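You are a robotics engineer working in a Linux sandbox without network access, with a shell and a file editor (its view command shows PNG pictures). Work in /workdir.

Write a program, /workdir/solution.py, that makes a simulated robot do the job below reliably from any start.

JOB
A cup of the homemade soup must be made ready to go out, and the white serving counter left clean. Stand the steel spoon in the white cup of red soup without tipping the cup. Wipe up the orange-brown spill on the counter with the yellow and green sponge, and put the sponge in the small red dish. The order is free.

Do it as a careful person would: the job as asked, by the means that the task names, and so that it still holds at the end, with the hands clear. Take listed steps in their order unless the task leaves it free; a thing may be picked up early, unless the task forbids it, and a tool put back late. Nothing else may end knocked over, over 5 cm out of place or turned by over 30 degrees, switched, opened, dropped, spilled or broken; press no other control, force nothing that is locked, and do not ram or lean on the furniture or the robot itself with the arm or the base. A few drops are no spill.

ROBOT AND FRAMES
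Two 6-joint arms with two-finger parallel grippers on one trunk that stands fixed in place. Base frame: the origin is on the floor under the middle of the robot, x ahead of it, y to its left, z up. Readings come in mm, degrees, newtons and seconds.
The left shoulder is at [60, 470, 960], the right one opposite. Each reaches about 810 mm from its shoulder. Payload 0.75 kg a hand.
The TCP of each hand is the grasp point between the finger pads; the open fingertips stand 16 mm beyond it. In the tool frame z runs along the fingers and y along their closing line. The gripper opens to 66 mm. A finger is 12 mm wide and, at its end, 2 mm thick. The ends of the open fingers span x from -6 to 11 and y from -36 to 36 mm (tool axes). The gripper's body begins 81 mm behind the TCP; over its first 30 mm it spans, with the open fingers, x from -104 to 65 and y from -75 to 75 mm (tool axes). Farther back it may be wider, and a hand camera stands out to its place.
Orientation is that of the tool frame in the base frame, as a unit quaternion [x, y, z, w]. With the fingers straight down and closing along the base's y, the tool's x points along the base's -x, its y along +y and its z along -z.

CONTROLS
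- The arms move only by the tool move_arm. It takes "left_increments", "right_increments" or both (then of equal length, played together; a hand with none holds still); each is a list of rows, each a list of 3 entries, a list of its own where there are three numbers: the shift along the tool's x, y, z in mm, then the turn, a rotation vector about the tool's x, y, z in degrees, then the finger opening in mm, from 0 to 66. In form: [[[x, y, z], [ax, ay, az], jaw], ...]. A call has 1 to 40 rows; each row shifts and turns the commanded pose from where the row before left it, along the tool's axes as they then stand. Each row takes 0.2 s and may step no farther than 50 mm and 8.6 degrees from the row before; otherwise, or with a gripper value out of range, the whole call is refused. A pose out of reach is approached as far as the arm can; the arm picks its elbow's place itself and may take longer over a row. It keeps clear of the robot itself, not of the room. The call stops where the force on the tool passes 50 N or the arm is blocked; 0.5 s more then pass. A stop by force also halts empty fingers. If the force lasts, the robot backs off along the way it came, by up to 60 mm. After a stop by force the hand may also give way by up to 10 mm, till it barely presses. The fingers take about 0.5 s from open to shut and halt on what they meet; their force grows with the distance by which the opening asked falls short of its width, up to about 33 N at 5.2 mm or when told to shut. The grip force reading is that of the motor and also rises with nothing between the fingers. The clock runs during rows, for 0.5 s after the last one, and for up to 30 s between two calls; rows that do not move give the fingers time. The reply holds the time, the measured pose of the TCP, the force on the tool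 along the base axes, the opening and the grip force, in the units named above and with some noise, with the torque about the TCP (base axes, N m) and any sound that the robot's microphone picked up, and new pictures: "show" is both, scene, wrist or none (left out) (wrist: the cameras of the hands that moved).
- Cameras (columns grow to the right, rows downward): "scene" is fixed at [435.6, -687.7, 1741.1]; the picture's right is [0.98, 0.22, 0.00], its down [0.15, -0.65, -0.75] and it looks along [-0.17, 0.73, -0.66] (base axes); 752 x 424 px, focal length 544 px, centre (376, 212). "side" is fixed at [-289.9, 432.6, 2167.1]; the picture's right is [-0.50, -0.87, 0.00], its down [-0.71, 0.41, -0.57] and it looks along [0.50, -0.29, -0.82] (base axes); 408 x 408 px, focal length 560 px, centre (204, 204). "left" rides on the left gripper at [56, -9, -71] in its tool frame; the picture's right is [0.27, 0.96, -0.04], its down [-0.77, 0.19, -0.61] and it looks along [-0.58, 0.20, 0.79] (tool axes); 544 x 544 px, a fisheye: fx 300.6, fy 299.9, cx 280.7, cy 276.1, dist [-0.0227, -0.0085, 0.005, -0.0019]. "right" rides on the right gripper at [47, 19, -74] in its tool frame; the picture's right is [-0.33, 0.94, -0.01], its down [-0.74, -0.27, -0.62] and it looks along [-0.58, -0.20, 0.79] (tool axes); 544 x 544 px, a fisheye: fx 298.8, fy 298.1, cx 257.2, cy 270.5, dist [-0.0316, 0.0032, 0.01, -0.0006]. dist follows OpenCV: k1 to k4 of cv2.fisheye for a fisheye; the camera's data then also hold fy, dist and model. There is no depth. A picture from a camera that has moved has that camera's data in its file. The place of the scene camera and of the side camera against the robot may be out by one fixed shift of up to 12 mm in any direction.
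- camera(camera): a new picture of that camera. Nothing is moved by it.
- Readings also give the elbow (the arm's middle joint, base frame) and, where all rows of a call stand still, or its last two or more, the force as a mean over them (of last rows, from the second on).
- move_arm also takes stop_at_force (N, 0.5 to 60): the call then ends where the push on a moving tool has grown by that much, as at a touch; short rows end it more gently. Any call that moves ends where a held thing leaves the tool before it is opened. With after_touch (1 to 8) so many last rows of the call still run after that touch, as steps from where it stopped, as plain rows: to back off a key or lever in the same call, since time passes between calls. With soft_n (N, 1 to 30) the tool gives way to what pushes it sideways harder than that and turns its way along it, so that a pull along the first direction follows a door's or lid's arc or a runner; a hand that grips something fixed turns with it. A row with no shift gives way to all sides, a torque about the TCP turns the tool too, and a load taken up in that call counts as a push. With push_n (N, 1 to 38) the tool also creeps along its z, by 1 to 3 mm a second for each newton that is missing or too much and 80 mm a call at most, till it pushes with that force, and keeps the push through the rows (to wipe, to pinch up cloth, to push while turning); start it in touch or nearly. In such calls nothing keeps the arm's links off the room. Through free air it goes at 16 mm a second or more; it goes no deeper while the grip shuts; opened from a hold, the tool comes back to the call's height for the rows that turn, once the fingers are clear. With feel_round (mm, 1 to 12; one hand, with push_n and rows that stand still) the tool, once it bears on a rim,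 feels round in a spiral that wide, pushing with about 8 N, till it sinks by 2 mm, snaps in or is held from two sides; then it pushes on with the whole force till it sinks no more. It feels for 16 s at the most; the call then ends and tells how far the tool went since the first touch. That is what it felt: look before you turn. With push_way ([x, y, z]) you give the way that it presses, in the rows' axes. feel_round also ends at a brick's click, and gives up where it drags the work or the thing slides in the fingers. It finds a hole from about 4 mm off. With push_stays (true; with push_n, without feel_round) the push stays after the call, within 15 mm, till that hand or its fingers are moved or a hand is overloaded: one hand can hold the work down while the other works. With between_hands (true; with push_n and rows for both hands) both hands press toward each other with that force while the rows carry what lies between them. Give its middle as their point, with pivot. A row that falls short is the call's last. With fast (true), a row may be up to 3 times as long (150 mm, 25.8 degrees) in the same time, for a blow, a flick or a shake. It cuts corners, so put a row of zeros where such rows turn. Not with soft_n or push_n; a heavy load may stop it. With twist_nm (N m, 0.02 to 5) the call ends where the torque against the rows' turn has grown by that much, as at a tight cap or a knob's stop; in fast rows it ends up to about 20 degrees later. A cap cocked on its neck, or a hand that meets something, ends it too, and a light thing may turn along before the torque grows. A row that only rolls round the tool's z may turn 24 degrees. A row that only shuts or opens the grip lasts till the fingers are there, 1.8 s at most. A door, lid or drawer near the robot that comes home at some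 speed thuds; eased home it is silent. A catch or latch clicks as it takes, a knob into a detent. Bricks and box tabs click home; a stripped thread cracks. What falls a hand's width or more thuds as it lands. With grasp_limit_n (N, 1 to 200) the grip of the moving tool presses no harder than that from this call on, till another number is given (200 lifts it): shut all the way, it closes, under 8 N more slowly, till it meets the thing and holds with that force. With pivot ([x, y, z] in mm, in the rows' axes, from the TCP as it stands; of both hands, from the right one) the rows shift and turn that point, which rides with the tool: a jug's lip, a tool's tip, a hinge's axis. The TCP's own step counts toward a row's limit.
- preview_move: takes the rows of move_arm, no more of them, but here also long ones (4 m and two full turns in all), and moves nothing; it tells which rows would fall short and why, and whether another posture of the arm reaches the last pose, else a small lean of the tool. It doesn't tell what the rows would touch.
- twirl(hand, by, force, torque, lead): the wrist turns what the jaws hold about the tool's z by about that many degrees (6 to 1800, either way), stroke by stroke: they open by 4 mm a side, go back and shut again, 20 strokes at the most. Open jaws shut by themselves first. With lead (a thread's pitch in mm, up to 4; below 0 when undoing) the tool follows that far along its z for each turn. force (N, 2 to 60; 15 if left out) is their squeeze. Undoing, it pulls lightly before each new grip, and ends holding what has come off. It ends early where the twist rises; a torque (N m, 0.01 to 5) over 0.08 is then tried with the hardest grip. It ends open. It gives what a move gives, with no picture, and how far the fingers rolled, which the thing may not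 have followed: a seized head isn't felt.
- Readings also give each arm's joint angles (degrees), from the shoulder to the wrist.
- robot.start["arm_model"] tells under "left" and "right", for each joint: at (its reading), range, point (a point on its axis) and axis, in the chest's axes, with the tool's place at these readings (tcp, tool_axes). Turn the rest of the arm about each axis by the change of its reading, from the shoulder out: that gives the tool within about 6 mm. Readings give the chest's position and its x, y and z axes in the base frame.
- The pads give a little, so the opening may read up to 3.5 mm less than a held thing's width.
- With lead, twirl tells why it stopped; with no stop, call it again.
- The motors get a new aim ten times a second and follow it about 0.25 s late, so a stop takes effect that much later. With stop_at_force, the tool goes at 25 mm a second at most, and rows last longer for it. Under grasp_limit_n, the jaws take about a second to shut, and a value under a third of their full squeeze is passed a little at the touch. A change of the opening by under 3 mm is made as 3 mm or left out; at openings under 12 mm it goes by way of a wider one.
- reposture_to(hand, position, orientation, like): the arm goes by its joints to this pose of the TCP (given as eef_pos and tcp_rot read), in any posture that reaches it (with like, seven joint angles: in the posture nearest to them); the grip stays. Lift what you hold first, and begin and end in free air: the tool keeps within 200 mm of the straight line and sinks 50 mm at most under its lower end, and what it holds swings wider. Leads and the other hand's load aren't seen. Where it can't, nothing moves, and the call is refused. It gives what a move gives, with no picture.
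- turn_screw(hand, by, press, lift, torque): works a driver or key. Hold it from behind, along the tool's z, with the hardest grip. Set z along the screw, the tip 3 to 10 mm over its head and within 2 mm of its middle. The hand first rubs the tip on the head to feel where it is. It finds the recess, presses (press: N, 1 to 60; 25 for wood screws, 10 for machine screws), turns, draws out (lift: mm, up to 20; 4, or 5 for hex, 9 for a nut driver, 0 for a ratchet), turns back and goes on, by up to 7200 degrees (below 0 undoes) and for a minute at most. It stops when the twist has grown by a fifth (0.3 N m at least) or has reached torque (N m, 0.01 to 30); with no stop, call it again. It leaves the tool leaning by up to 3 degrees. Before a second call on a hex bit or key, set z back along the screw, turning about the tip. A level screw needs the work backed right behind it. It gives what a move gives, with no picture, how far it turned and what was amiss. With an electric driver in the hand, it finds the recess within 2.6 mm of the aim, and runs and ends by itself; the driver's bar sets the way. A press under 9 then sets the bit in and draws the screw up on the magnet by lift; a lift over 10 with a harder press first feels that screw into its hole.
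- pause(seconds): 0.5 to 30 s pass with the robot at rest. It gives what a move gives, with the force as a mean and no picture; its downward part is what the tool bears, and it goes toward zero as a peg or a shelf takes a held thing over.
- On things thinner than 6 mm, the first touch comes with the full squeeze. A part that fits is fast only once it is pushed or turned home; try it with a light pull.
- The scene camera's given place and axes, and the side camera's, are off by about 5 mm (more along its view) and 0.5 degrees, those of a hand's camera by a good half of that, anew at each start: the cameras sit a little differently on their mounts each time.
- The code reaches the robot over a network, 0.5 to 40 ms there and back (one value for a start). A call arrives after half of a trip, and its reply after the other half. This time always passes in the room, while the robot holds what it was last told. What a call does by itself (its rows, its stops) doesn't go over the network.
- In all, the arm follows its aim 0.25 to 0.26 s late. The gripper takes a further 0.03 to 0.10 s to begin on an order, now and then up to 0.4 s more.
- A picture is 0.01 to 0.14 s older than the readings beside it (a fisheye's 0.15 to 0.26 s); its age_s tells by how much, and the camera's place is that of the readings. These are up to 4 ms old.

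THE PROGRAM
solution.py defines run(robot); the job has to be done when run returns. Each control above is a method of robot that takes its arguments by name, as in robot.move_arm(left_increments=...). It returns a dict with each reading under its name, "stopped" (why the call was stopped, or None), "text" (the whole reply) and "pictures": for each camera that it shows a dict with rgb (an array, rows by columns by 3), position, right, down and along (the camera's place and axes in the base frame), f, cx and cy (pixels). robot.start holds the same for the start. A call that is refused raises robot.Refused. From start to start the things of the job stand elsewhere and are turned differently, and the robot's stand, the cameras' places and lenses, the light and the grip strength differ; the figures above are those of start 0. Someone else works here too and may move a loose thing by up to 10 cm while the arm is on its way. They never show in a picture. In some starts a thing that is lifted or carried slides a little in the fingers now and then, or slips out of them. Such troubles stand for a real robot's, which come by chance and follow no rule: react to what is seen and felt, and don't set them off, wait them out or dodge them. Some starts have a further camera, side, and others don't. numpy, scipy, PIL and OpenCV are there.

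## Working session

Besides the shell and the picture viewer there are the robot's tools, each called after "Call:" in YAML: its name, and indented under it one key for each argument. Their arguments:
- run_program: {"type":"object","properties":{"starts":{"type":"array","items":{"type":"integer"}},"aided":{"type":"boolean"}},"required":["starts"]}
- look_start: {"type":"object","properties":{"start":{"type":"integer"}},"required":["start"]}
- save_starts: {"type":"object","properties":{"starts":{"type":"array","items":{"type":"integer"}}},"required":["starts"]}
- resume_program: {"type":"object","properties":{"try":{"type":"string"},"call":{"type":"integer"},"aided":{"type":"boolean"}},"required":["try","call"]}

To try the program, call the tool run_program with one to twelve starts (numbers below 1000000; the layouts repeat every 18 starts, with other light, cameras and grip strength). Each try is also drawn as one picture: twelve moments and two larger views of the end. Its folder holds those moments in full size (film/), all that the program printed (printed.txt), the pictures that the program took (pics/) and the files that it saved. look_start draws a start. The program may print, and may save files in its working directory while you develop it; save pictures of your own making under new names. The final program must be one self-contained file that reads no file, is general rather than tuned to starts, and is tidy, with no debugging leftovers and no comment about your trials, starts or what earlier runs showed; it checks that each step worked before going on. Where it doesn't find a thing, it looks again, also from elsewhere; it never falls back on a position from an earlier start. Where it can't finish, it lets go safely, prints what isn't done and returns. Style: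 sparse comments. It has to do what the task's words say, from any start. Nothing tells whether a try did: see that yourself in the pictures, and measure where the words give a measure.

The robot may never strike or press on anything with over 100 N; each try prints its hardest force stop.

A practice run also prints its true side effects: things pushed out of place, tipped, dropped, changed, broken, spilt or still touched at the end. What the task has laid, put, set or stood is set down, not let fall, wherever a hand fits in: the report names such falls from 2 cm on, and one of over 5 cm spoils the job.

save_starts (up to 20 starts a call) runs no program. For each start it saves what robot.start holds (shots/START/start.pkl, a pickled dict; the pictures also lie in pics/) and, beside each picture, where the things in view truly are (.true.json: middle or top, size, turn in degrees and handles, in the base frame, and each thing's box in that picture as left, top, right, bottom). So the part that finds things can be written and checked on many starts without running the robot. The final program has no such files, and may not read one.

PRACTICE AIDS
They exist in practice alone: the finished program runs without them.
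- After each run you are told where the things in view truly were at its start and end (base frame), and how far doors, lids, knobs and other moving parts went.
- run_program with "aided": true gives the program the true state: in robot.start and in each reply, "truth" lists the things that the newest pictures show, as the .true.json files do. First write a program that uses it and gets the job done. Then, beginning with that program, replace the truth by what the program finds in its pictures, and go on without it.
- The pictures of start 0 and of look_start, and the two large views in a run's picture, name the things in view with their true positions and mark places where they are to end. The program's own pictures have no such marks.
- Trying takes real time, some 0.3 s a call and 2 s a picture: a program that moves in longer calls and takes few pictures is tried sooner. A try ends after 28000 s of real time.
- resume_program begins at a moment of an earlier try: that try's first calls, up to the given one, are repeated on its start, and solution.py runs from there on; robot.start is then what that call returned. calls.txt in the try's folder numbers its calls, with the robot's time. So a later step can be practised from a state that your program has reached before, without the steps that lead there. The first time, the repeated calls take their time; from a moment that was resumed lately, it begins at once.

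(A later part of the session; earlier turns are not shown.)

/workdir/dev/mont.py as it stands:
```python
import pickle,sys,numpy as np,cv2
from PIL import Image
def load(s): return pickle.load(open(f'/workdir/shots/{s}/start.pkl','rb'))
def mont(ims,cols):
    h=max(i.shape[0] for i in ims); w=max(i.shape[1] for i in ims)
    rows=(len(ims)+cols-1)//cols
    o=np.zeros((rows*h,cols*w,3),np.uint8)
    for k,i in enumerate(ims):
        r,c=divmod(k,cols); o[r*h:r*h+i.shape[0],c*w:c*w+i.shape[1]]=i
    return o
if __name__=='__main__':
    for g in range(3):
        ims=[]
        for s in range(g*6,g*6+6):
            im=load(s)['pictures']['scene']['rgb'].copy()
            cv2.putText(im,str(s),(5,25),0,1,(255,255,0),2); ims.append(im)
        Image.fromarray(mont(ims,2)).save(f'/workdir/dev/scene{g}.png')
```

```bash
cd /workdir && cat src/60_spoon.py
```

```text
# ---------------------------------------------------------------- the spoon

SPOON_JAW = 34.0
SPOON_SLOPE = 51.0      # a little steeper than it comes to rest in the cup
CUP_RADIUS, CUP_HEIGHT = 48.0, 71.0
OVER_CUP = 90.0         # from the pose for letting go up to where the bowl clears the rim
CARRY_HEIGHT = 120.0    # clears the cup even where the arm trails below its aim
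STAND_BACK = 35.0       # toward the handle's end, which brings that into the picture
HAND = np.r_[filled(BODY), finger_points(SPOON_JAW, -1), finger_points(SPOON_JAW, 1)]


@dataclass
class Grasp:
    """How the fingers come down on the lying spoon."""
    along: float        # the pinch, from the spoon's middle toward its bowl
    pitch: float
    roll: float

    @property
    def cost(self):
        return abs(self.along + 20) / 5 + abs(self.pitch) / 8 + abs(self.roll) / 2

    @property
    def balanced(self):
        return abs(self.along + 20) <= 15


GRASPS = sorted((Grasp(along, pitch, roll) for along, pitch, roll
                 in product((-70, -50, -35, -20, -5, 10, 25), range(-40, 41, 10), range(-32, 33, 8))
                 if spoon_height(along) - 12.5 * abs(np.sin(np.radians(roll))) > 2), key=lambda grasp: grasp.cost)


@dataclass
class Hold:
    """How the fingers hold the spoon."""
    along: float
    droop: float        # of the bowl, from the tool's -x toward its z
    depth: float = 7.0  # the pinch on the tool's z

    @property
    def axes(self):
        return turn([0, self.droop - 180, 0])

    @property
    def pinched(self):
        return np.array([self.along, 0, spoon_height(self.along)])

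    @property
    def bowl(self):
        return self.in_tool([65, 0, 9])

    def in_tool(self, points):
        return (np.array(points) - self.pinched) @ self.axes.T + [PAD_X, 0, self.depth]

    def load(self):
        return self.in_tool([[x, y, z] for x, side in ((-90, 7), (0, 4), (45, 24), (92, 24)) for y in (-side, side)
                             for z in (0, 18)])


class Server:
    """Takes the spoon by its handle and stands it in the cup."""

    def __init__(self, scene):
        self.scene, self.arm = scene, None
        self.draws = self.faint = 0
        self.held = self.rest = self.cup_size = self.posture = None
        self.unfit = self.over_cup = self.done = False

    def undone(self):
        return ["the spoon does not stand in the cup"] * (not self.done)

    def clearance(self, p, R, load=()):
        """The least distance of the hand and its load from the cup, and of the hand's body from the counter."""
        corners = np.r_[HAND, filled(load)] if len(load) else HAND
        points = p + corners @ R.T - self.scene.place("cup")
        from_cup = np.maximum(np.hypot(points[:, 0], points[:, 1]) - CUP_RADIUS, points[:, 2] - CUP_HEIGHT)
        return min(from_cup.min(), points[corners[:, 2] < -20, 2].min())

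    def best_release(self, arm, hold):
        """Cost and pose for holding the spoon in the cup, leaning as it will rest; None if out of reach."""
        soup, best = self.scene.things["cup"], None
        scale = soup.scale if self.cup_size is not None else 1.0
        tip = hold.in_tool([SPOON_LENGTH * (scale - 0.5), 0, 9])
        for roll, yaw in product((0, -20, 20, -40, 40, -60, 60, -80, 80), range(0, 360, 15)):
            if best and best[0] < abs(roll) / 10:
                break
            R = turn([0, 0, yaw]) @ turn([0, SPOON_SLOPE, 0]) @ turn([roll, 0, 0]) @ hold.axes.T
            p = soup.centre + heading(yaw) * 14 + UP * (8 - SOUP.height * scale) - R @ tip
            if arm.margin(p, R) < 4 or self.clearance(p, R) < (3 if self.held else 7):
                continue
            above, leaned = arm.lifted(p, R, OVER_CUP, hold.bowl)
            margin, lean = min(arm.margin(p, R), arm.margin(above, leaned)), norm(turn_of(leaned @ R.T))
            cost = abs(roll) / 10 + (lean + max(0, 18 - margin) + max(0, 16 - self.clearance(p, R))) / 2
            if self.posture is not None and arm is self.arm:
                cost += norm(arm.joints(p, R) - self.posture) / 20
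            if lean < 17 and norm(above - p) > OVER_CUP - 12 and (best is None or cost < best[0]):
                best = cost, p, R
        return best

    def release_pose(self, hold):
        release = self.best_release(self.arm, hold)
        if release is None:
            self.unfit = bool(self.held)
            raise Trouble("the cup is out of reach")
        note("release", release[0], self.arm.joints(*release[1:]))  #DEV
        self.posture = self.arm.joints(*release[1:])
        return release[1:]

    def grasp_pose(self, grasp):
        yaw = self.scene.things["spoon"].yaw
        R = turn(heading(yaw) * grasp.roll) @ facing(yaw, grasp.pitch)
        return self.scene.place("spoon") + heading(yaw) * grasp.along + UP * 9 - R @ [PAD_X, 0, 8], R

    def hover_pose(self, arm, grasp, height):
        """A pose over the grasp, if possible drawn back so that the handle's end is in the picture."""
        (p, R), way = self.grasp_pose(grasp), heading(self.scene.things["spoon"].yaw)
        for back in np.linspace(np.clip(STAND_BACK + 20 + grasp.along, 0, 50), 0, 3):
            pose = arm.lifted(p - way * back, R, height)
            if pose[0][2] > p[2] + height - 1 and self.clearance(*pose) > 5:
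                return pose
        return None

    def best_grasp(self, arm):
        """Cost and grasp from which the spoon can best be stood in the cup, or failing that be drawn nearer."""
        usual = min((self.best_release(hand, Hold(-20, 0)) or [20])[0] for hand in self.scene.arms)
        best, releases = (np.inf, None), {}
        for grasp in GRASPS:
            if grasp.cost >= best[0]:
                break
            p, R = self.grasp_pose(grasp)
            margin = min(arm.margin(p + UP * height, R) for height in (-15, 22))
            clearance = self.clearance(p, R) if margin > 3 else 0.0
            cost = grasp.cost + max(0, 12 - margin) / 2 + max(0, 18 - clearance) / 2
            if clearance > 5 and cost < best[0] and all(self.hover_pose(arm, grasp, height) for height in (25, 45)):
                hold = grasp.along, grasp.pitch
                if grasp.balanced and hold not in releases:
                    releases[hold] = self.best_release(arm, Hold(*hold))
                if releases.get(hold):
                    cost += releases[hold][0]
                else:
                    cost += usual + 6 * (1 + grasp.balanced + self.draws)
                if cost < best[0]:
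                    best = cost, grasp
        return best

    def hold_from(self, grasp):
        """The hold that a grasp gives, if the spoon can be stood in the cup with it."""
        hold = grasp and grasp.balanced and Hold(grasp.along, grasp.pitch)
        return hold if hold and self.best_release(self.arm, hold) else None

    def prepare(self):
        """Choose a hand and measure the cup with it, last of all in the posture for letting go."""
        scene = self.scene
        scene.need("cup"), scene.need("spoon")
        arm = min(scene.arms, key=lambda arm: (self.best_grasp(arm)[0], apart(arm.shoulder, scene.place("spoon"))))
        scene.make_room(arm)
        if arm is self.arm and self.cup_size is not None:
            gauge = Gauge(scene, arm, "cup", self.cup_size)
        else:
            self.arm, self.cup_size, self.posture = arm, None, None
            scene.level_doubt = max(scene.level_doubt, 6.0)
            gauge = scene.measure(arm, "cup", [(160, 0, 10, 0), (130, 40, 25, -15), (130, -30, 15, 22)])
            self.cup_size = scene.things["cup"].size
        hold = self.hold_from(self.best_grasp(arm)[1])
        if hold is None:
            return
        for height in (OVER_CUP, 50, 50, 50):
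            before, (p, R) = scene.place("cup"), self.release_pose(hold)
            arm.jaw = OPEN
            arm.travel(*arm.lifted(p, R, height, hold.bowl), scene.level + CARRY_HEIGHT)
            if not gauge.add(arm.look()):
                break
            if height < OVER_CUP and apart(before, scene.place("cup")) < 6:
                self.cup_size = scene.things["cup"].size
                return
        self.cup_size = None
        raise Trouble("the cup is not where it was seen")

    def spot(self):
        """Find the spoon from two heights; what is not on the counter shows at two places."""
        scene = self.scene
        for distance in (200, 135, 170, 135):
            before, place = scene.things["spoon"], scene.place("spoon")
            view = scene.view_of(self.arm, place - heading(before.yaw) * STAND_BACK, distance, before.yaw)
            spoon = find_spoon(view, place, 130, scene.plausible)
            note("spoon", spoon)  #DEV
            if not spoon:
                break
            scene.things["spoon"] = spoon
            if distance < 200 and apart(before.centre, spoon.centre) + abs(wrap(before.yaw - spoon.yaw)) < 35:
                scene.spots.append(spoon.centre)
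                return
        del scene.things["spoon"]
        raise Trouble("the spoon is not where it was seen")

    def hover(self, grasp):
        """Bring the fingers just over the handle and see exactly where it lies."""
        scene, arm = self.scene, self.arm
        arm.jaw = SPOON_JAW
        for height in (45, 25, 25, 25):
            before, pose = scene.things["spoon"], self.hover_pose(arm, grasp, height)
            if pose is None:
                raise Trouble("there is no room over the spoon")
            if height > 25:
                arm.travel(*pose, scene.level + 95)
            arm.settle(*pose, 3, 2)
            spoon = trace_spoon(arm.look(), scene.place("spoon"), before.yaw)
            note("spoon", spoon)  #DEV
            if spoon.score > max(0.42 - 0.05 * self.faint, 0.27):
                scene.things["spoon"] = spoon
                if height == 25 and apart(before.centre, spoon.centre) < 7:
                    return
            elif height == 25:
                self.faint += 1
                raise Trouble("the spoon is not under the hand")
        raise Trouble("the spoon does not stay in its place")

    def take(self):
        scene, arm = self.scene, self.arm
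        self.spot()
        cost, grasp = self.best_grasp(arm)
        note("style", arm.name, cost, grasp)  #DEV
        if grasp is None or cost > 8 + min(self.best_grasp(other)[0] for other in scene.arms):
            raise Trouble("the spoon is out of this hand's reach")
        self.hover(grasp)
        self.over_cup = False
        p, R = self.grasp_pose(grasp)
        arm.settle(p + UP * 18, R, 2, 3)
        self.touch_down(p)
        if abs(grasp.roll) > 10:
            arm.set_jaw(16)
            self.touch_down(p)
        tips_up = np.abs(R[2, :2]) @ [4.7, arm.jaw / 2 + 1]
        arm.set_jaw(0, 5)
        note("shut", arm.p - p, arm.opening, scene.level)  #DEV
        if arm.opening < 1.2:
            raise Trouble("the fingers have missed the handle")
        depth = TIP + (spoon_height(grasp.along) - tips_up) / R[2, 2]
        self.held, self.rest = Hold(grasp.along, grasp.pitch, np.clip(depth, 5, 13)), (arm.p, arm.R)
        if self.hold_from(grasp) is None or (arm.opening < 5 and grasp.roll):
            self.draw_clear()
            raise Trouble("the spoon had to be drawn to a better place first")
        if arm.opening < 5:
            self.held = None
            raise Trouble("the fingers have not caught the handle by its edges")
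        arm.rise(30)
        self.regard(arm.look())
        self.draw_in()

    def touch_down(self, p):
        """Lower the fingertips until they stop on the counter, and ease the pressure again."""
        arm, stalls = self.arm, 0
        while stalls < 2:
            height = arm.p[2]
            if arm.reading[0][2] - arm.aim[0][2] > 30:
                raise Trouble("the fingers are held up above the counter")
            if height < p[2] - 18:      # the handle juts out over the counter's edge
                return arm.settle(p - UP * 2, arm.R, 2, 3)
            arm.play([(arm.aim[0] + at_height(0.5 * (p - arm.p), -3), arm.aim[1])], rest=1)
            stalls = stalls + 1 if height - arm.p[2] < 0.6 and height < p[2] + 12 else 0
        arm.play([(arm.aim[0] + UP * 3, arm.aim[1])])

    def free_shifts(self, distances):
        """Level moves of the held spoon from its place that keep it off the cup, in reach and over the counter."""
        scene, arm, (p, R) = self.scene, self.arm, self.rest
        place, load = scene.place("spoon"), self.held.load()
        room, overhang = min(self.clearance(p, R, load), 20) - 2, max(scene.overhang(place), 15)
        shifts = [heading(yaw) * distance for yaw, distance in product(range(0, 360, 20), distances)]
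        return [shift for shift in shifts if scene.overhang(place + shift) < overhang and all(
            self.clearance(way, R, load) > room and arm.margin(way, R) > 3 for way in np.linspace(p, p + shift, 5)[1:])]

    def draw_clear(self):
        """Slide the spoon over the counter to where it can be taken better, and leave it there."""
        scene, arm, (p, R) = self.scene, self.arm, self.rest
        spoon, start, shifts = scene.things["spoon"], scene.place("spoon"), self.free_shifts((40, 80))

        def cost(shift):
            spoon.centre = start + shift
            return min(50, *(self.best_grasp(hand)[0] for hand in scene.arms)) + apart(spoon.centre, arm.shoulder) / 100

        self.held = None
        shift = min(shifts, key=cost, default=np.zeros(3))
        note("draw", shift, len(shifts), cost(shift))  #DEV
        spoon.centre, self.draws = start + shift, self.draws + 1
        for k in np.linspace(0, 1, 6):
            arm.nudge(p + shift * k + UP * 5, R, step=8)
        arm.settle(p + shift + UP * 2, R, 2, 2)
        arm.set_jaw(SPOON_JAW, 4)

    def draw_in(self):
        """Carry the spoon away from the counter's edges before it is lifted high."""
        scene, arm, (p, R) = self.scene, self.arm, self.rest
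        load, inward = self.held.load(), (scene.place("cup") + scene.middle()) / 2 - scene.place("spoon")

        def cost(shift):
            return (apart(shift, inward) + 3 * max(0, 45 - self.clearance(p + shift, R, load))
                    + 8 * max(0, 12 - arm.margin(p + shift + UP * 50, R)))

        shift = min([np.zeros(3), *self.free_shifts((30, 60, 90, 120))], key=cost)
        note("in", shift, inward)  #DEV
        self.rest, scene.things["spoon"].centre = (p + shift, R), scene.place("spoon") + shift
        for k in (0.5, 1):
            arm.nudge(*arm.lifted(p + shift * k, R, 30), step=20)

    def regard(self, view):
        """Check that the spoon is held, and see how far it has swung or slid in the fingers."""
        arm, held = self.arm, self.held
        if arm.opening < 1.2:
            self.held = None
            raise Trouble("the spoon has slipped out")
        changes = np.array(list(product(range(-16, 17), range(-2, 61, 2))))
        holds = [replace(held, along=held.along + slid, droop=held.droop + swung) for slid, swung in changes]
        pinch, scores = arm.p + arm.R @ [PAD_X, 0, held.depth], 0.0
        for roll in (0, -35, 35):
            axes = arm.R @ np.array([hold.axes for hold in holds]) @ turn([roll, 0, 0])
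            places = pinch - np.array([A @ hold.pinched for A, hold in zip(axes, holds)])
            scores = np.maximum(scores, handle_scores(view, places, axes, 1.6) - abs(roll) / 700)
        best = np.argmax(scores - np.minimum(np.abs(changes) @ [0.003, 0.008], 0.12))
        note("hold", arm.opening, arm.grip, scores[best], holds[best].along, holds[best].droop)  #DEV
        if scores[best] < 0.3 or not 4.5 < arm.opening < 14:
            self.unfit = True
            raise Trouble("the spoon sits askew in the fingers")
        self.held = holds[best]

    def lay_down(self):
        """Put the spoon back on the counter. Drawn backward as it sinks, it comes level however it hangs."""
        arm, (p, R), way = self.arm, self.rest, heading(self.scene.things["spoon"].yaw)

        def pose(ahead, height, pitch):
            lows = ((p + way * ahead * k, turn(np.cross(way, UP) * pitch * k) @ R) for k in (1, 0.5))
            return arm.lifted(*next((low for low in lows if arm.margin(*low) > 6), (p, R)), height)

        if apart(arm.p, p) > 15:
            load = [*self.held.load(), *Hold(-80, 90).load()]
            arm.travel(*pose(60, 190, 30), self.scene.level + CUP_HEIGHT + 20, load, step=25, swing=6)
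            for stage in (45, 120, 20), (10, 70, 0):
                arm.move(*pose(*stage), step=10)
        arm.settle(p + UP * 2, R, 2, 3)
        self.held, self.unfit = None, False
        arm.set_jaw(SPOON_JAW, 4)
        arm.rise(90)

    def glance(self, release, earlier):
        """A picture of the soup past the shut fingers, if possible with the hand turned as for letting go."""
        scene, arm = self.scene, self.arm
        soup, load, middle = scene.things["cup"], self.held.load(), self.held.in_tool([0, 0, 9])
        free, best = free_sight(arm, arm.opening, load), None
        turns = [(release, 0.0)] + [(turn([0, 0, a]) @ release, 0.15) for a in (-35, 35)] + [(self.rest[1], 0.25)]
        for (R, cost), distance, yaw, height in product(turns, (40, 80, 120, 160), range(0, 360, 20), (45, 75)):
            p = scene.place("cup") + heading(yaw) * distance - R @ middle
            p[2] = scene.level + CUP_HEIGHT + height - (np.r_[load, BODY] @ R[2]).min()
            if arm.margin(p, R) < 5:
                continue
            sight = p + R @ arm.lens.place - soup.centre
            merit = (share_seen(arm, free, soup.outline(), p, R) - cost - norm(sight) / 1500
                     - 3 * max(0.0, 0.75 - unit(sight)[2]) - max(0.0, scene.overhang(p + R @ middle) - 25) / 120
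                     - sum(max(0.0, 1 - norm(p - other) / 60) * 0.3 for other in earlier))
            if best is None or merit > best[0]:
                best = merit, p, R
        if best is None:
            raise Trouble("there is no place to look from")
        note("glance", best[0], best[1] - soup.centre)  #DEV
        earlier.append(best[1])
        arm.travel(best[1], best[2], scene.level + CARRY_HEIGHT, load, step=25, swing=6)
        view = arm.look()
        self.regard(view)
        return view

    def find_cup(self, release):
        """Measure the cup anew with the spoon in the hand; tells how far it is from where it was."""
        scene, stations = self.scene, []
        gauge, first = Gauge(scene, self.arm, "cup", self.cup_size), scene.place("cup")
        for _ in range(6):
            before = scene.place("cup")
            if not gauge.add(self.glance(release, stations), 0.35):
                scene.follow("cup")
            elif apart(before, scene.place("cup")) < 8 and (len(gauge.sightings) > 1 or len(stations) == 1):
                return apart(first, scene.place("cup"))
        raise Trouble("the cup is not to be seen")

    def soup_below(self, view):
        """Whether the soup shows between the fingers, round the spoon's bowl, just where it is expected."""
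        _, outside, purity = soup_maps(view, self.scene.things["cup"])
        soup = ndimage.binary_opening((purity > 0.48) & (outside < 70), iterations=2)
        right, wrong = np.sum(soup & (outside < 4)), np.sum(soup & (outside > 8))
        note("below", right, wrong)  #DEV
        return right > 150 and wrong < 0.1 * right

    def stand(self):
        scene, arm, trusted = self.scene, self.arm, False
        p, R = self.release_pose(self.held)

        def over(height):
            return arm.lifted(p, R, height, self.held.bowl)

        for _ in range(6):
            self.over_cup = True
            arm.travel(*over(OVER_CUP), scene.level + CARRY_HEIGHT, self.held.load(), step=25, swing=6)
            arm.settle(*over(OVER_CUP), 3, 2)
            view = arm.look()
            self.regard(view)
            ready = self.soup_below(view) or trusted
            if not ready:
                trusted = self.find_cup(R) < 10
            p, R = self.release_pose(self.held)
            if ready and norm(turn_of(over(OVER_CUP)[1] @ arm.R.T)) < 20:
                break
        else:
            raise Trouble("the spoon does not come to hang over the soup")
        arm.settle(*over(78), 4, 2)
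        for height in (50, 24, 10):
            arm.nudge(*over(height), step=8)
        arm.settle(p, R, 3, 2)
        truly("down", arm.p + arm.R @ self.held.in_tool([0, 0, 9]) - scene.place("cup"), np.degrees(np.arccos((arm.R @ self.held.axes)[2, 2])))  #DEV
        arm.set_jaw(18, 3)
        arm.set_jaw(SPOON_JAW, 3)
        self.held = None
        arm.play([(arm.aim[0] - R[:, 2] * 55 + UP * 10, arm.aim[1])], step=8)
        truly("away")  #DEV
        arm.rise(60)

    def is_standing(self):
        scene, arm = self.scene, self.arm
        for swing, out in ((0, 0), (60, 10), (-60, 20)):
            gauge, place = Gauge(scene, arm, "cup", self.cup_size), scene.things["cup"].centre
            view = scene.view_of(arm, place, 185, yaw_of(place - arm.shoulder) + swing, out, floor=CLEAR_HEIGHT)
            self.done = gauge.add(view) and spoon_in_soup(view, scene.things["cup"])
            if self.done:
                return True
        return False

    def work(self):
        if self.held and self.unfit:
            self.lay_down()
        elif not self.held and self.over_cup and self.is_standing():
            return
        if not self.held:
            self.prepare()
            self.take()
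        self.stand()
        if not self.is_standing():
            raise Trouble("the spoon is not seen in the cup")

    def back_off(self):
        if not self.held:
            self.arm.set_jaw(max(self.arm.jaw, SPOON_JAW))
        if not self.unfit:
            self.arm.rise(np.clip(self.scene.level + 200 - self.arm.p[2], 0, 90))

    def let_go(self):
        if self.held:
            self.lay_down()
```

```bash
cd /workdir && cat src/20_fit.py src/30_find.py; cat build.sh dev/wrap.py dev/show.py dev/pick.py dev/lib.py
```

```text
# ---------------------------------------------------------------- measuring with a hand camera

@dataclass
class Slab:
    """A level rectangle with rounded corners, height above the counter at a scale of one."""
    centre: np.ndarray
    yaw: float
    size: np.ndarray
    usual: tuple
    corner: float
    height: float

    @property
    def scale(self):
        return float(np.mean(self.size / self.usual))

    @property
    def counter(self):
        return self.centre[2] - self.height * self.scale

    def distance(self, points):
        d = np.atleast_2d(points) - self.centre
        a = np.abs(d @ heading(self.yaw)) - self.size[0] / 2 + self.corner
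        b = np.abs(d @ heading(self.yaw + 90)) - self.size[1] / 2 + self.corner
        return np.hypot(np.maximum(a, 0), np.maximum(b, 0)) + np.minimum(np.maximum(a, b), 0) - self.corner

    def miss(self, origin, rays):
        """By what angle, in radians, each ray passes outside the outline."""
        reach = (self.centre[2] - origin[2]) / np.minimum(rays[:, 2], -0.02)
        return self.distance(origin + rays * reach[:, None]) / reach

    def outline(self):
        a = np.radians(np.arange(0, 360, 10))
        u, v = (np.clip(1.3 * f(a), -1, 1)[:, None] for f in (np.cos, np.sin))
        return self.centre + (u * heading(self.yaw) * self.size[0] + v * heading(self.yaw + 90) * self.size[1]) / 2


class Soup(Slab):
    """The soup's disc as seen through the cup's mouth; size holds their two diameters."""

    def miss_disc(self, origin, rays, z, diameter):
        reach = (self.centre[2] + z - origin[2]) / np.minimum(rays[:, 2], -0.02)
        d = origin + rays * reach[:, None] - self.centre
        return (np.hypot(d[:, 0], d[:, 1]) - diameter / 2) / reach

    def miss_mouth(self, origin, rays):
        return self.miss_disc(origin, rays, RIM_OVER_SOUP * self.scale, self.size[1])

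    def miss(self, origin, rays):
        return np.maximum(self.miss_disc(origin, rays, 0, self.size[0]), self.miss_mouth(origin, rays))

    def outline(self):
        return np.array([self.centre + heading(a) * self.size[0] / 2 for a in range(0, 360, 10)])


def sample(image, pixels):
    u, v = np.round(pixels).astype(int).T
    return image[np.clip(v, 0, image.shape[0] - 1), np.clip(u, 0, image.shape[1] - 1)]


def balanced(view, around, radius):
    """The picture in units of the counter's white, which is taken from rings around a place."""
    rings = np.array([around + heading(a) * r for a in range(0, 360, 6)
                      for r in np.linspace(60, np.clip(radius, 130, 300), 6)])
    pixels = view.project(rings)
    colours = sample(view.rgb, pixels[view.shows(pixels)])
    if len(colours) < 30:
        colours = view.rgb[::8, ::8].reshape(-1, 3)
    light = colours.min(axis=1)
    return view.rgb / np.maximum(np.median(colours[light >= 0.8 * np.percentile(light, 90)], axis=0), 1)


def greenness(image):
    return image[..., 1] - np.maximum(image[..., 0], image[..., 2])


def redness(image):
    return image[..., 0] - np.maximum(image[..., 1], image[..., 2])


def blobs(mask, least):
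    count, labels, stats, _ = cv2.connectedComponentsWithStats(mask.astype(np.uint8))
    return [labels == i for i in range(1, count) if stats[i, cv2.CC_STAT_AREA] >= least]


def border(mask):
    contours = cv2.findContours(mask.astype(np.uint8), cv2.RETR_EXTERNAL, cv2.CHAIN_APPROX_NONE)[0]
    return max(contours, key=len)[:, 0].astype(float)


def outward(contour):
    along = np.roll(contour, -3, axis=0) - np.roll(contour, 3, axis=0)
    return np.c_[-along[:, 1], along[:, 0]] / np.maximum(np.hypot(*along.T), 1e-6)[:, None]


def free_edge(view, image, mask):
    """The part of a convex thing's outline that neither a finger, the spoon nor the picture's edge cuts off."""
    contour = border(mask)
    normal, hull = outward(contour), cv2.convexHull(contour.astype(np.float32))
    no_finger = (image.max(axis=2) > 0.4) | (redness(image) > np.maximum(0.03, 0.25 * image[..., 0]))
    free = sample(no_finger, contour + 4 * normal) & sample(no_finger, contour + 7 * normal) & view.shows(contour, 8)
    free &= np.array([cv2.pointPolygonTest(hull, tuple(point), True) < 3 for point in contour])
    return (contour + 0.5 * normal)[free]


def calibrate(arm, view):
    """Find where the camera sits on the hand from the corners of the open fingertips."""
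    sights = []
    for side in (-1, 1):
        corner = np.array([7.5, side * (view.opening / 2 + 0.8), TIP])
        pixel, ahead = view.project([corner, corner + [2, 0, 2]], in_tool=True)
        u, v = np.round(pixel).astype(int) - 36
        patch = cv2.resize(view.rgb[v:v + 72, u:u + 72].max(axis=2), None, fx=4, fy=4,
                           interpolation=cv2.INTER_CUBIC)
        dark, light = np.percentile(patch, [4, 65])
        parts = blobs(patch < (dark + light) / 2, 1500)
        if light < 2 * dark or len(parts) != 1 or parts[0][:8].any():
            return
        points = np.argwhere(parts[0])[:, ::-1]
        found = (points[np.argmax(points @ (ahead - pixel))] + 0.5) / 4 - 0.5 + [u, v]
        ray = view.axes @ view.rays(found)[0]
        sights.append((np.eye(3) - np.outer(ray, ray), corner - view.place))
    mount = np.linalg.solve(sum(across for across, _ in sights), sum(across @ to for across, to in sights))
    if norm(mount) < 12 and max(norm(across @ (to - mount)) for across, to in sights) < 0.8:
        arm.mounts.append(mount)
        arm.mount = np.median(arm.mounts, axis=0)


JOINT_PLAY = np.array([0.08, 0.15, 0.2, 0.3, 0.4, 0.3])


def fit_shape(sightings, guess, offsets, doubt, counter, size_doubt):
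    """Fit a shape and the arm's joint offsets to outlines, given as (view, pixels, miss method), the newest last.

    offsets and doubt are the prior and its covariance; counter is its height and the doubt of that.
    Gives the shape, the offsets, their covariance and the worst outline's miss in pixels.
    """
    rays = [view.rays(pixels[np.linspace(0, len(pixels) - 1, 70).astype(int)]) for view, pixels, _ in sightings]
    weight = np.linalg.inv(np.linalg.cholesky(doubt))

    def shape_of(x):
        return replace(guess, centre=x[:3], yaw=x[3], size=x[4:6])

    def misses(x):
        out = []
        for (view, _, miss), ray, play in zip(sightings, rays, np.r_[x[12:], np.zeros(6)].reshape(-1, 6)):
            origin, axes = view.pose(x[6:12] + play * JOINT_PLAY)
            out.append(miss(shape_of(x), origin, ray @ axes.T) * view.data["f"])
        return out

    def residuals(x):
        miss, growth = np.concatenate(misses(x)), x[4:6] / guess.size - 1
        return np.r_[0.4 * miss / (1 + miss ** 2 / 2) ** 0.3, growth / size_doubt, (growth[0] - growth[1]) / 0.02,
                     weight @ (x[6:12] - offsets), (shape_of(x).counter - counter[0]) / counter[1],
                     (x[3] - guess.yaw) / 90, x[12:]]

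    fit = least_squares(residuals, np.r_[guess.centre, guess.yaw, guess.size, offsets,
                                         np.zeros(6 * len(sightings) - 6)], max_nfev=40)
    return (shape_of(fit.x), fit.x[6:12], np.linalg.pinv(fit.jac.T @ fit.jac)[6:12, 6:12],
            max(float(np.percentile(np.abs(m), 75)) for m in misses(fit.x)))


# ---------------------------------------------------------------- finding things

SPONGE = Slab(None, 0.0, None, (95.0, 65.0), 8.0, 31.0)
DISH = Slab(None, 0.0, None, (143.0, 98.0), 20.0, 12.5)
SOUP = Soup(None, 0.0, None, (76.5, 81.7), 0.0, 36.0)
SPOON_LENGTH = 177.0
SPOON_FIELD = 112


@dataclass
class Spoon:
    centre: np.ndarray
    yaw: float          # from the handle toward the bowl
    score: float


@dataclass
class Stain:
    centre: np.ndarray
    points: np.ndarray


def extent(points):
    """Middle, yaw and the two sides of the smallest rectangle round some points."""
    (x, y), (a, b), yaw = cv2.minAreaRect(points[:, :2].astype(np.float32))
    return np.array([x, y, points[0, 2]]), yaw if a >= b else yaw + 90, np.array([max(a, b), min(a, b)])


def find_slab(view, model, near, radius, least=0.55):
    """The sponge, dish or soup within radius of a place on the counter, with its outline in pixels."""
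    image = balanced(view, near, radius)
    sponge, soup = model.usual == SPONGE.usual, isinstance(model, Soup)
    colour = greenness(image) if sponge else redness(image)
    purity = colour / np.maximum(image.max(axis=2), 0.1)
    z, best = near[2] + model.height, None
    for mask in blobs((colour > 0.045) & (purity > 0.17) if sponge else (colour > 0.16) & (purity > 0.33), 60):
        if soup:    # it tints the cup's wall, and differs from that only by the purity of its red
            own = ndimage.binary_opening(purity > 0.72 * np.percentile(purity[mask], 85), iterations=2)
        else:
            own = colour > np.percentile(colour[mask], 35) / 2
        own &= ndimage.binary_dilation(mask, iterations=12 if soup else 3)
        mask = max(blobs(own, 1), key=np.sum, default=mask)
        r, g, b = image[mask].T
        centre, yaw, size = extent(view.on_plane(border(mask), z))
        ratio, orange = size / model.usual, np.percentile((g - b) / np.maximum(r - b, 0.01), 70)
        if soup:
            ratio = np.minimum(ratio * [1, 2], ratio[0])
        off_hue = 0.0 if sponge else max(0.0, 0.06 - orange if soup else orange - 0.06)
        if off_hue > 0.06 or apart(centre, near) > radius or ratio.min() < least or ratio.max() > 1.45:
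            continue
        pixels = free_edge(view, image, mask)
        free = len(pixels) / len(border(mask))
        cost = np.abs(np.log(ratio)).sum() + 8 * off_hue - free + apart(centre, near) / radius / 2
        if free > 0.35 and len(pixels) > 15 and (best is None or cost < best[0]):
            best = cost, replace(model, centre=centre, yaw=yaw, size=size), pixels
    return best and best[1:]


def top_view(view, near, radius, z, cell):
    """The balanced picture laid on a level plane; gives it with the place of every cell."""
    steps = np.arange(-radius, radius + cell, cell)
    x, y = np.meshgrid(near[0] + steps, near[1] + steps)
    places = np.stack([x, y, np.full_like(x, z)], axis=2)
    pixels = view.project(places.reshape(-1, 3))
    pixels[~view.shows(pixels)] = -10
    return cv2.remap(balanced(view, near, radius), pixels.astype(np.float32).reshape(*x.shape, 2), None,
                     cv2.INTER_LINEAR), places


def background(image, cells):
    return cv2.medianBlur(np.clip(image * 190, 1, 255).astype(np.uint8), int(cells) | 1) / np.float32(190)


def bare(image):
    """Where the colour is that of the bare counter."""
    light = image.max(axis=-1)
    return (light > 0.58) & (light - image.min(axis=-1) < 0.13 * light)


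def find_stains(view, near, radius, least):
    """Orange-brown patches of at least so many square mm on the counter, the largest first."""
    cell = 1.0 if radius < 200 else 2.0
    image, places = top_view(view, near, radius + 60, near[2], cell)
    clean = bare(image).astype(np.float32)[..., None]
    window = (int(110 / cell) | 1,) * 2
    white = (cv2.blur(image * clean, window) + 0.01) / (cv2.blur(clean, window)[..., None] + 0.01)
    r, g, b = np.moveaxis(image / white, 2, 0)
    green = greenness(image) > np.maximum(0.04, 0.17 * image[..., 1])
    yellow = (r - b > 0.25 * r) & (r - g < 0.3 * (r - b)) & ndimage.maximum_filter(green, int(80 / cell))
    tan = (r - b > 0.11 * r) & (r - g > 0.2 * (r - b)) & (r - g < 0.8 * (r - b)) & (g > 0.42)
    tan &= ~ndimage.binary_dilation(ndimage.binary_opening(green | yellow | (redness(image) > 0.3)),
                                    iterations=int(7 / cell))
    stains = []
    for mask in blobs(ndimage.binary_opening(tan), least / cell ** 2):
        ring = ndimage.binary_dilation(mask, iterations=int(8 / cell)) & ~ndimage.binary_dilation(mask, iterations=2)
        points = places[mask]
        if (apart(points.mean(axis=0), near) < radius and clean[ring].mean() > 0.45 and extent(points)[2][0] < 140
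                and np.percentile(((r - b) / np.maximum(r, 0.01))[mask], 90) > 0.15):
            stains.append(Stain(extent(points)[0], points))
    return sorted(stains, key=lambda stain: -len(stain.points))


def spoon_height(along):
    return np.interp(along, [-88, -60, 25, 42, 88], [2, 3, 17, 14, 16])


def handle_width(along):
    return np.interp(along, [-83, 30], [11.4, 5.5])


def spoon_parts(yaw, cell, eye):
    """Masks of the bowl's flanks, the halves of the handle and the bare counter beside these,
    as they appear at half the spoon's height from a place relative to its middle."""
    steps = np.arange(-SPOON_FIELD, SPOON_FIELD + cell, cell)
    x, y = np.meshgrid(steps, steps)
    (c, s, _), height = heading(yaw), 9.0
    for _ in range(4):
        k = (eye[2] - height) / (eye[2] - 9)
        a, b = eye[0] + (x - eye[0]) * k, eye[1] + (y - eye[1]) * k
        u, v = a * c + b * s, b * c - a * s
        height = spoon_height(u)
    bowl, handle = np.hypot(u - 65, v) - 23, np.hypot(u - np.clip(u, -83, 42), v) - handle_width(u) / 2
    gap = np.minimum(bowl, handle)
    beside = (gap > 2 + cell) & (gap < 13)
    parts = ((bowl < 0) & (v > 8), (bowl < 0) & (v < -8), (handle < 0) & (u < -25), (handle < 0) & (u >= -25),
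             beside & (u > 35), beside & (u < -25), beside & (np.abs(u - 5) <= 30))
    return [(part / part.sum()).astype(np.float32) for part in parts]


def find_spoon(view, near, radius, plausible):
    """The spoon, by its shape in the glints and dark lines that steel makes on the plain counter."""
    cell = 2.0
    image, places = top_view(view, near, radius + SPOON_FIELD, near[2] + 9, cell)
    plain = background(image, 70 / cell)
    grey = image.mean(axis=2) / plain.mean(axis=2)
    detail = cv2.GaussianBlur(np.abs(grey - cv2.GaussianBlur(grey, (0, 0), 3.5 / cell)), (0, 0), 1.2 / cell)
    marks = np.clip(np.maximum((detail - 0.012) / 0.05, (np.abs(grey - 1) - 0.15) / 0.2), 0, 1).astype(np.float32)
    foreign = ~bare(plain) | (np.ptp(image / plain, axis=2) > 0.2) | (image.max(axis=2) == 0)
    foreign |= ndimage.binary_opening(image.max(axis=2) < 0.4, np.ones((int(26 / cell),) * 2))
    # Only the handle's end may be hidden or jut out over the counter's edge.
    sources = [np.where(foreign, np.float32(mark), marks) for mark in (0, 0, 0.3, 0, 0.7, 0.1, 0.7)]
    best, eye, half = None, view.pose()[0] - near, int(SPOON_FIELD / cell)
    places = places[half:-half, half:-half]
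    allowed = plausible(places)
    for yaw in np.arange(0, 360, 5.0):
        left, right, end, neck, round_bowl, round_end, round_neck = (
            cv2.matchTemplate(source, part, cv2.TM_CCORR) for source, part in zip(sources, spoon_parts(yaw, cell, eye)))
        parts = np.array([np.minimum(left, right) - round_bowl, end - round_end, neck - round_neck])
        score = np.minimum((parts.mean(axis=0) + parts.min(axis=0)) / 2, 1.5 * parts[0]) * allowed
        i, j = np.unravel_index(np.argmax(score), score.shape)
        if best is None or score[i, j] > best.score:
            best = Spoon(at_height(places[i, j], near[2]), yaw, score[i, j])
    return best if best.score > (0.32 if view.arm else 0.25) else None


def handle_outline(gap):
    """Points so far outside the handle's end and its two sides, from the place under the spoon's middle."""
    u = np.linspace(-80, -30, 14)
    end = [[-83, 0, 2] + heading(a) * (handle_width(-83) / 2 + gap) for a in np.linspace(115, 245, len(u))]
    return np.array([end] + [np.c_[u, side * (handle_width(u) / 2 + gap), spoon_height(u)] for side in (-1, 1)])


def handle_scores(view, places, axes, gap):
    """For each pose of the spoon, how well the picture has edges on the handle's outline and none beside it."""
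    grey = view.rgb.mean(axis=2)
    edges = np.clip((np.hypot(*np.gradient(grey / np.percentile(grey, 85))) - 0.01) / 0.03, 0, 1).astype(np.float32)
    outlines = np.array([handle_outline(gap * k) for k in (0, 1, 1.7)])
    points = places[:, None] + outlines.reshape(-1, 3) @ np.swapaxes(axes, -1, -2)
    pixels, shape = view.project(points.reshape(-1, 3)).astype(np.float32), (len(places), *outlines.shape[:3])
    found = cv2.remap(edges, pixels.reshape(len(places), -1, 2), None, cv2.INTER_LINEAR).reshape(shape)
    in_picture = view.shows(pixels, 6).reshape(shape).all(axis=1)
    parts = np.where(in_picture, found[:, 0] - found[:, 1:].mean(axis=1), 0.25).mean(axis=2)
    return (parts.mean(axis=1) + parts.min(axis=1)) / 2


def trace_spoon(view, near, yaw):
    """The lying spoon's exact place, from a near picture."""
    shifts = np.array(list(product(np.arange(-26, 26.1), np.arange(-18, 18.1), [0])))
    fits = []
    for angle in yaw + np.arange(-9, 9.1):
        axes = turn([0, 0, angle])
        scores = handle_scores(view, near + shifts @ axes.T, axes, 4.2) - np.abs(shifts[:, 0]) / 300
        fits.append(Spoon(near + axes @ shifts[scores.argmax()], angle, scores.max()))
    return max(fits, key=lambda spoon: spoon.score)


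def soup_maps(view, soup):
    """The balanced picture, how far outside the expected soup each pixel lies, and how purely red it is."""
    image = balanced(view, at_height(soup.centre, soup.counter), 130)
    origin, axes = view.pose()
    rays = view.rays(np.argwhere(np.ones(image.shape[:2]))[:, ::-1]) @ axes.T
    outside = (soup.miss(origin, rays) * norm(soup.centre - origin)).reshape(image.shape[:2])
    return image, outside, redness(image) / np.maximum(image.max(axis=2), 0.1)


def find_mouth(view, soup):
    """The outline of the cup's mouth from above, where the soup is dark but tints the wall up to the rim."""
    if unit(view.pose()[0] - soup.centre)[2] < 0.9:
        return None
    image, outside, purity = soup_maps(view, soup)
    masks = blobs(ndimage.binary_opening((purity > 0.09) & (outside < 70), iterations=3), 1500)
    if not masks:
        return None
    pixels = free_edge(view, 1.6 * image, max(masks, key=np.sum))
    return pixels if len(pixels) > 120 else None


def spoon_in_soup(view, soup):
    """Whether something as slim as the spoon's neck rises out of the soup toward the rim."""
    _, outside, purity = soup_maps(view, soup)
    inside = outside < -2.5
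    if not inside.any() or np.median(purity[inside]) < 0.33:
        return False
    for mask in blobs(ndimage.binary_closing(inside & (purity < 0.7 * np.median(purity[inside])), iterations=2), 12):
        length, width = extent(view.on_plane(border(mask), soup.centre[2]))[2]
        note("neck", length, width)  #DEV
        if length > 14 and 2 < width < 22 and (ndimage.binary_dilation(mask, iterations=3) & ~inside).any():
            return True
    return False
#!/bin/bash
cd /workdir
if [ "$1" = final ]; then cat src/*.py | grep -v '#DEV' > solution.py; else cat src/*.py $1 dev/wrap.py > solution.py; fi
python3 -m py_compile solution.py


# ======== development wrapper
import pickle as _pk
np.set_printoptions(precision=1, suppress=True, linewidth=200)
_run = run
class _Spy:
    def __init__(s, robot):
        s._r, s.start, s.Refused, s.log, s.truth = robot, robot.start, robot.Refused, [('start', {}, robot.start)], {}
        s._t(robot.start)
    def _t(s, r):
        for t in r.get('truth') or []:
            if 'top' not in t: s.truth[t['name']] = t
    def __getattr__(s, n):
        f = getattr(s._r, n)
        def g(**k):
            r = f(**k); s.log.append((n, k, r)); s._t(r)
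            if r.get('stopped'): print('  [%d %s]' % (len(s.log) - 1, r['stopped'][11:].split(';')[0]))
            for l in r['text'].split('\n'):
                if any(w in l for w in ('sound', 'heard', 'short', 'reach')): print('  [call %d: %s]' % (len(s.log) - 1, l[:200]))
            return r
        return g
def run(robot):
    global SPY
    SPY = _Spy(robot)
    try: _run(SPY)
    finally: _pk.dump(SPY.log, open('log.pkl', 'wb'))
def _f(x):
    if isinstance(x, (float, np.floating)): return '%.2f' % x if abs(x) < 10 else '%.1f' % x
    if isinstance(x, np.ndarray): return '[' + ' '.join('%.1f' % v for v in x.ravel()) + ']'
    if isinstance(x, (list, tuple)): return '(' + ' '.join(map(_f, x)) + ')'
    if isinstance(x, Spoon): return _f((x.centre, x.yaw, x.score))
    return str(x)
_NOTES = open('notes.txt', 'w')
_print = print
def print(*a):
    _print(*a, file=_NOTES, flush=True)
    if not str(a[0]).startswith('  ['): _print(*a)
def note(*a): _print(len(SPY.log) - 1, *map(_f, a), file=_NOTES, flush=True)
def truly(tag, *a):
    if not SPY.truth: return
    for c in ('scene', 'side'):
        if c in SPY.start['pictures']: SPY.camera(camera=c)
    t, c = SPY.truth.get('soup spoon'), SPY.truth.get('soup cup')
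    if t and c: note('TRUE', tag, np.array(t['centre']) - at_height(c['centre'], c['foot_top_z'][0]), t['yaw'], t['tilt'], 'believed', *a)
def truly_sponge(tag, *a):
    if not SPY.truth: return
    SPY.camera(camera='left')
    t = SPY.truth['sponge']; d = np.array(SPY.truth['red sponge dish']['centre']); note('TRUE', tag, t['centre'] - d, t['top_z'] - d[2], d, *a)
import sys,pickle,glob,numpy as np,cv2
from PIL import Image
from mont import mont
# show.py RUN cam size cols [calls...]
n,_,st=sys.argv[1].partition('_'); d=glob.glob(f'/workdir/runs/{int(n):03d}_start{st or chr(42)}')[0]; L=pickle.load(open(d+'/log.pkl','rb'))
cams=sys.argv[2].split(','); size=float(sys.argv[3]); cols=int(sys.argv[4]); sel=sys.argv[5:]
P=[(i,r['pictures'][c]['rgb']) for i,(n,k,r) in enumerate(L) for c in cams if c in (r.get('pictures') or {})]
print([i for i,_ in P])
if sel and ':' in sel[0]: P=eval(f'P[{sel[0]}]')
elif sel: P=[p for p in P if str(p[0]) in sel]
ims=[]
for i,im in P:
    im=cv2.resize(np.array(im),None,fx=size,fy=size,interpolation=cv2.INTER_AREA); cv2.putText(im,str(i),(3,18),0,.6,(255,255,0),2); ims.append(im)
Image.fromarray(mont(ims,cols)).save('/workdir/dev/a.png')
import sys
from lib import *
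# pick.py scale cols run.start:call,call ...
sc=float(sys.argv[1]); ims=[]
for a in sys.argv[3:]:
    rs,cs=a.split(':'); n,s=rs.split('.'); L=runlog(int(n),s)
    for c in cs.split(','):
        c=int(c)
        while not L[c][2]['pictures']: c-=1
        im=np.array(list(L[c][2]['pictures'].values())[0]['rgb']); im=cv2.resize(im,None,fx=sc,fy=sc,interpolation=cv2.INTER_AREA); cv2.putText(im,f'{rs}:{c}',(3,18),0,.6,(255,255,0),2); ims.append(im)
save(ims,int(sys.argv[2]))
import glob,types,sys,pickle,os
import numpy as np
sys.path.insert(0,'/workdir/dev')
from geo import truth,load,mont
from PIL import Image
np.set_printoptions(precision=1,suppress=True,linewidth=200)
S=types.ModuleType('S'); sys.modules['S']=S
exec(compile(''.join(open(f).read() for f in sorted(glob.glob('/workdir/src/*.py'))),'S','exec'),S.__dict__)
S.note=lambda *a:None
from S import *
class Fake:
    def __init__(s,d): s.start=d
def runlog(n,s='*'):
    d=glob.glob(f'/workdir/runs/{n:03d}_start{s}')[0]; return pickle.load(open(d+'/log.pkl','rb'))
def save(ims,cols): Image.fromarray(mont([np.clip(i,0,255).astype(np.uint8) for i in ims],cols)).save('/workdir/dev/a.png')
def views(L,name):
    st=dict(L[0][2]); 
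    if name not in st['pictures']: st['pictures']={name:next(r['pictures'][name] for _,_,r in L if name in r['pictures'])}
    a=Arm(Fake(st),name); V={}
    for i,(nm,k,r) in enumerate(L):
        if name+'_eef_pos' in r: a._read(r)
        if name in r['pictures']: V[i]=View(r['pictures'][name],a)
    return a,V
def cupset():
    D=pickle.load(open('/workdir/dev/cups.pkl','rb'))
    for tag,v,place,t in D:
        v.rgb=cv2.GaussianBlur(np.asarray(v.data["rgb"], np.float32), (0, 0), 0.8); yield tag,v,place,t; v.rgb=None
```

```bash
cd /workdir/dev && python3 show.py 40_69 left 0.6 4 0:12; head -40 ../runs/040_start69/notes.txt; ls ../runs/040_start69
```

```text
[0, 3, 6, 9, 12, 15, 18, 21, 25, 43, 50, 55, 66, 70, 71, 85, 86, 97, 98, 114, 117, 127, 130, 133, 136, 139, 142, 145, 150, 153, 156, 159, 162, 165, 168, 178, 181, 184, 187, 190, 193, 196, 201, 204, 207, 210, 213, 216, 219, 229, 232, 235, 238, 241, 244, 247, 252, 255, 258, 261, 264, 267, 270, 280, 283, 286, 289, 292, 295, 298, 303, 306, 309, 312, 315, 318, 321, 331, 335, 338, 341, 344, 347, 350, 355, 358, 362, 365, 368, 371, 374, 384, 387, 390, 393, 396, 399, 402, 407, 410, 413, 416, 419, 422, 425, 435, 438, 441, 444, 447, 450, 453, 458, 461, 464, 467, 470, 473, 476, 486, 489, 492, 495, 498, 501, 504, 509, 512, 515, 518, 521, 524, 527, 537, 540, 543, 546, 549, 552, 555, 561, 564, 567, 570, 573, 576, 579, 642, 645, 648, 651, 654, 657, 660, 664, 667, 682, 690, 702, 705, 708, 711, 714, 717, 735, 743, 746, 749, 754, 757, 761, 779]
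3 dish 1  [468.0 529.8 934.0] 19.1 [141.8 97.0] [-0.0 -0.1 -0.1 0.4 0.4 -0.0] miss 0.53 0.05
3 dish 1  [468.0 529.8 934.0] 19.1 [141.8 97.0] [0.0 -0.1 -0.1 0.4 0.4 -0.0] miss 0.53 0.05
6 dish 2  [451.3 534.1 936.3] 20.3 [139.8 95.8] [0.0 -0.1 0.1 1.5 1.8 -1.1] miss 0.60 0.69
9 dish 3  [450.6 531.7 936.8] 20.0 [139.4 95.7] [-0.0 -0.2 0.2 1.3 1.9 -0.8] miss 0.60 0.64
12 stains ((3202 [398.4 227.0 924.6]))
shifted dish [63.5 57.8  0. ]
shifted sponge [-10.7  76.9   0. ]
15 sponge 1  [504.2 333.5 954.5] 167.3 [94.2 64.2] [-0.0 -0.5 -0.1 1.2 2.1 -0.8] miss 0.44 0.20
15 sponge 1  [486.7 374.0 963.2] 79.1 [100.0 69.1] [0.0 2.6 2.4 1.7 0.5 -1.3] miss 2.61 13.9
18 sponge 2  [505.9 335.1 954.5] 168.1 [93.8 63.8] [-0.0 -0.3 -0.1 1.3 1.9 -1.3] miss 0.41 0.16
21 sponge 3  [506.9 335.2 954.5] 168.2 [93.8 63.8] [-0.0 -0.3 -0.0 1.4 1.7 -1.5] miss 0.46 0.24
25 sponge 4  [506.9 334.5 954.8] 168.1 [93.6 63.7] [-0.0 -0.3 0.0 1.2 1.6 -1.4] miss 0.53 0.28
43 top [-3.5 1.1 -40.0] 49.0 [4.0 15.8 20.1]
50 top [-5.1 8.2 -40.0] 44.9 [4.6 17.0 27.5]
55 top [-4.6 3.7 -40.0] 47.8 [4.2 16.1 23.4]
66 TRUE lifted [59.0 -166.0 25.0] 57.0 [459.0 528.0 930.0] [0.3 0.1 3.3]
70 top [-0.4 -13.6 -20.9] 63.9 [3.3 7.4 8.4]
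71 TRUE left [59.0 -166.0 25.0] 57.0 [459.0 528.0 930.0] [0.7 -0.2 12.5]
85 top [-2.4 -14.1 -21.2] 64.6 [3.2 7.5 8.5]
86 TRUE left [59.0 -167.0 25.0] 57.0 [459.0 528.0 930.0] [-1.5 -0.7 13.1]
97 top [-1.2 -15.6 -19.6] 64.0 [3.3 7.5 8.5]
98 TRUE left [59.0 -167.0 25.0] 57.0 [459.0 528.0 930.0] [0.0 0.2 13.9]
Trouble: the fingers did not get down beside the sponge
Trouble: the sponge cannot be measured
Trouble: the sponge cannot be measured
Trouble: the sponge cannot be measured
Trouble: the sponge cannot be measured
Trouble: the sponge cannot be measured
Trouble: the sponge cannot be measured
Trouble: the sponge cannot be measured
Trouble: the sponge cannot be measured
Trouble: the sponge cannot be measured
Trouble: the sponge cannot be measured
Trouble: the sponge cannot be measured
Trouble: the sponge cannot be measured
Trouble: the sponge cannot be measured
Trouble: the sponge cannot be measured
Trouble: the sponge cannot be measured
Trouble: the sponge cannot be measured
Trouble: the sponge cannot be measured
calls.txt
film
film.png
log.pkl
notes.txt
pics
printed.txt
solution.py
```

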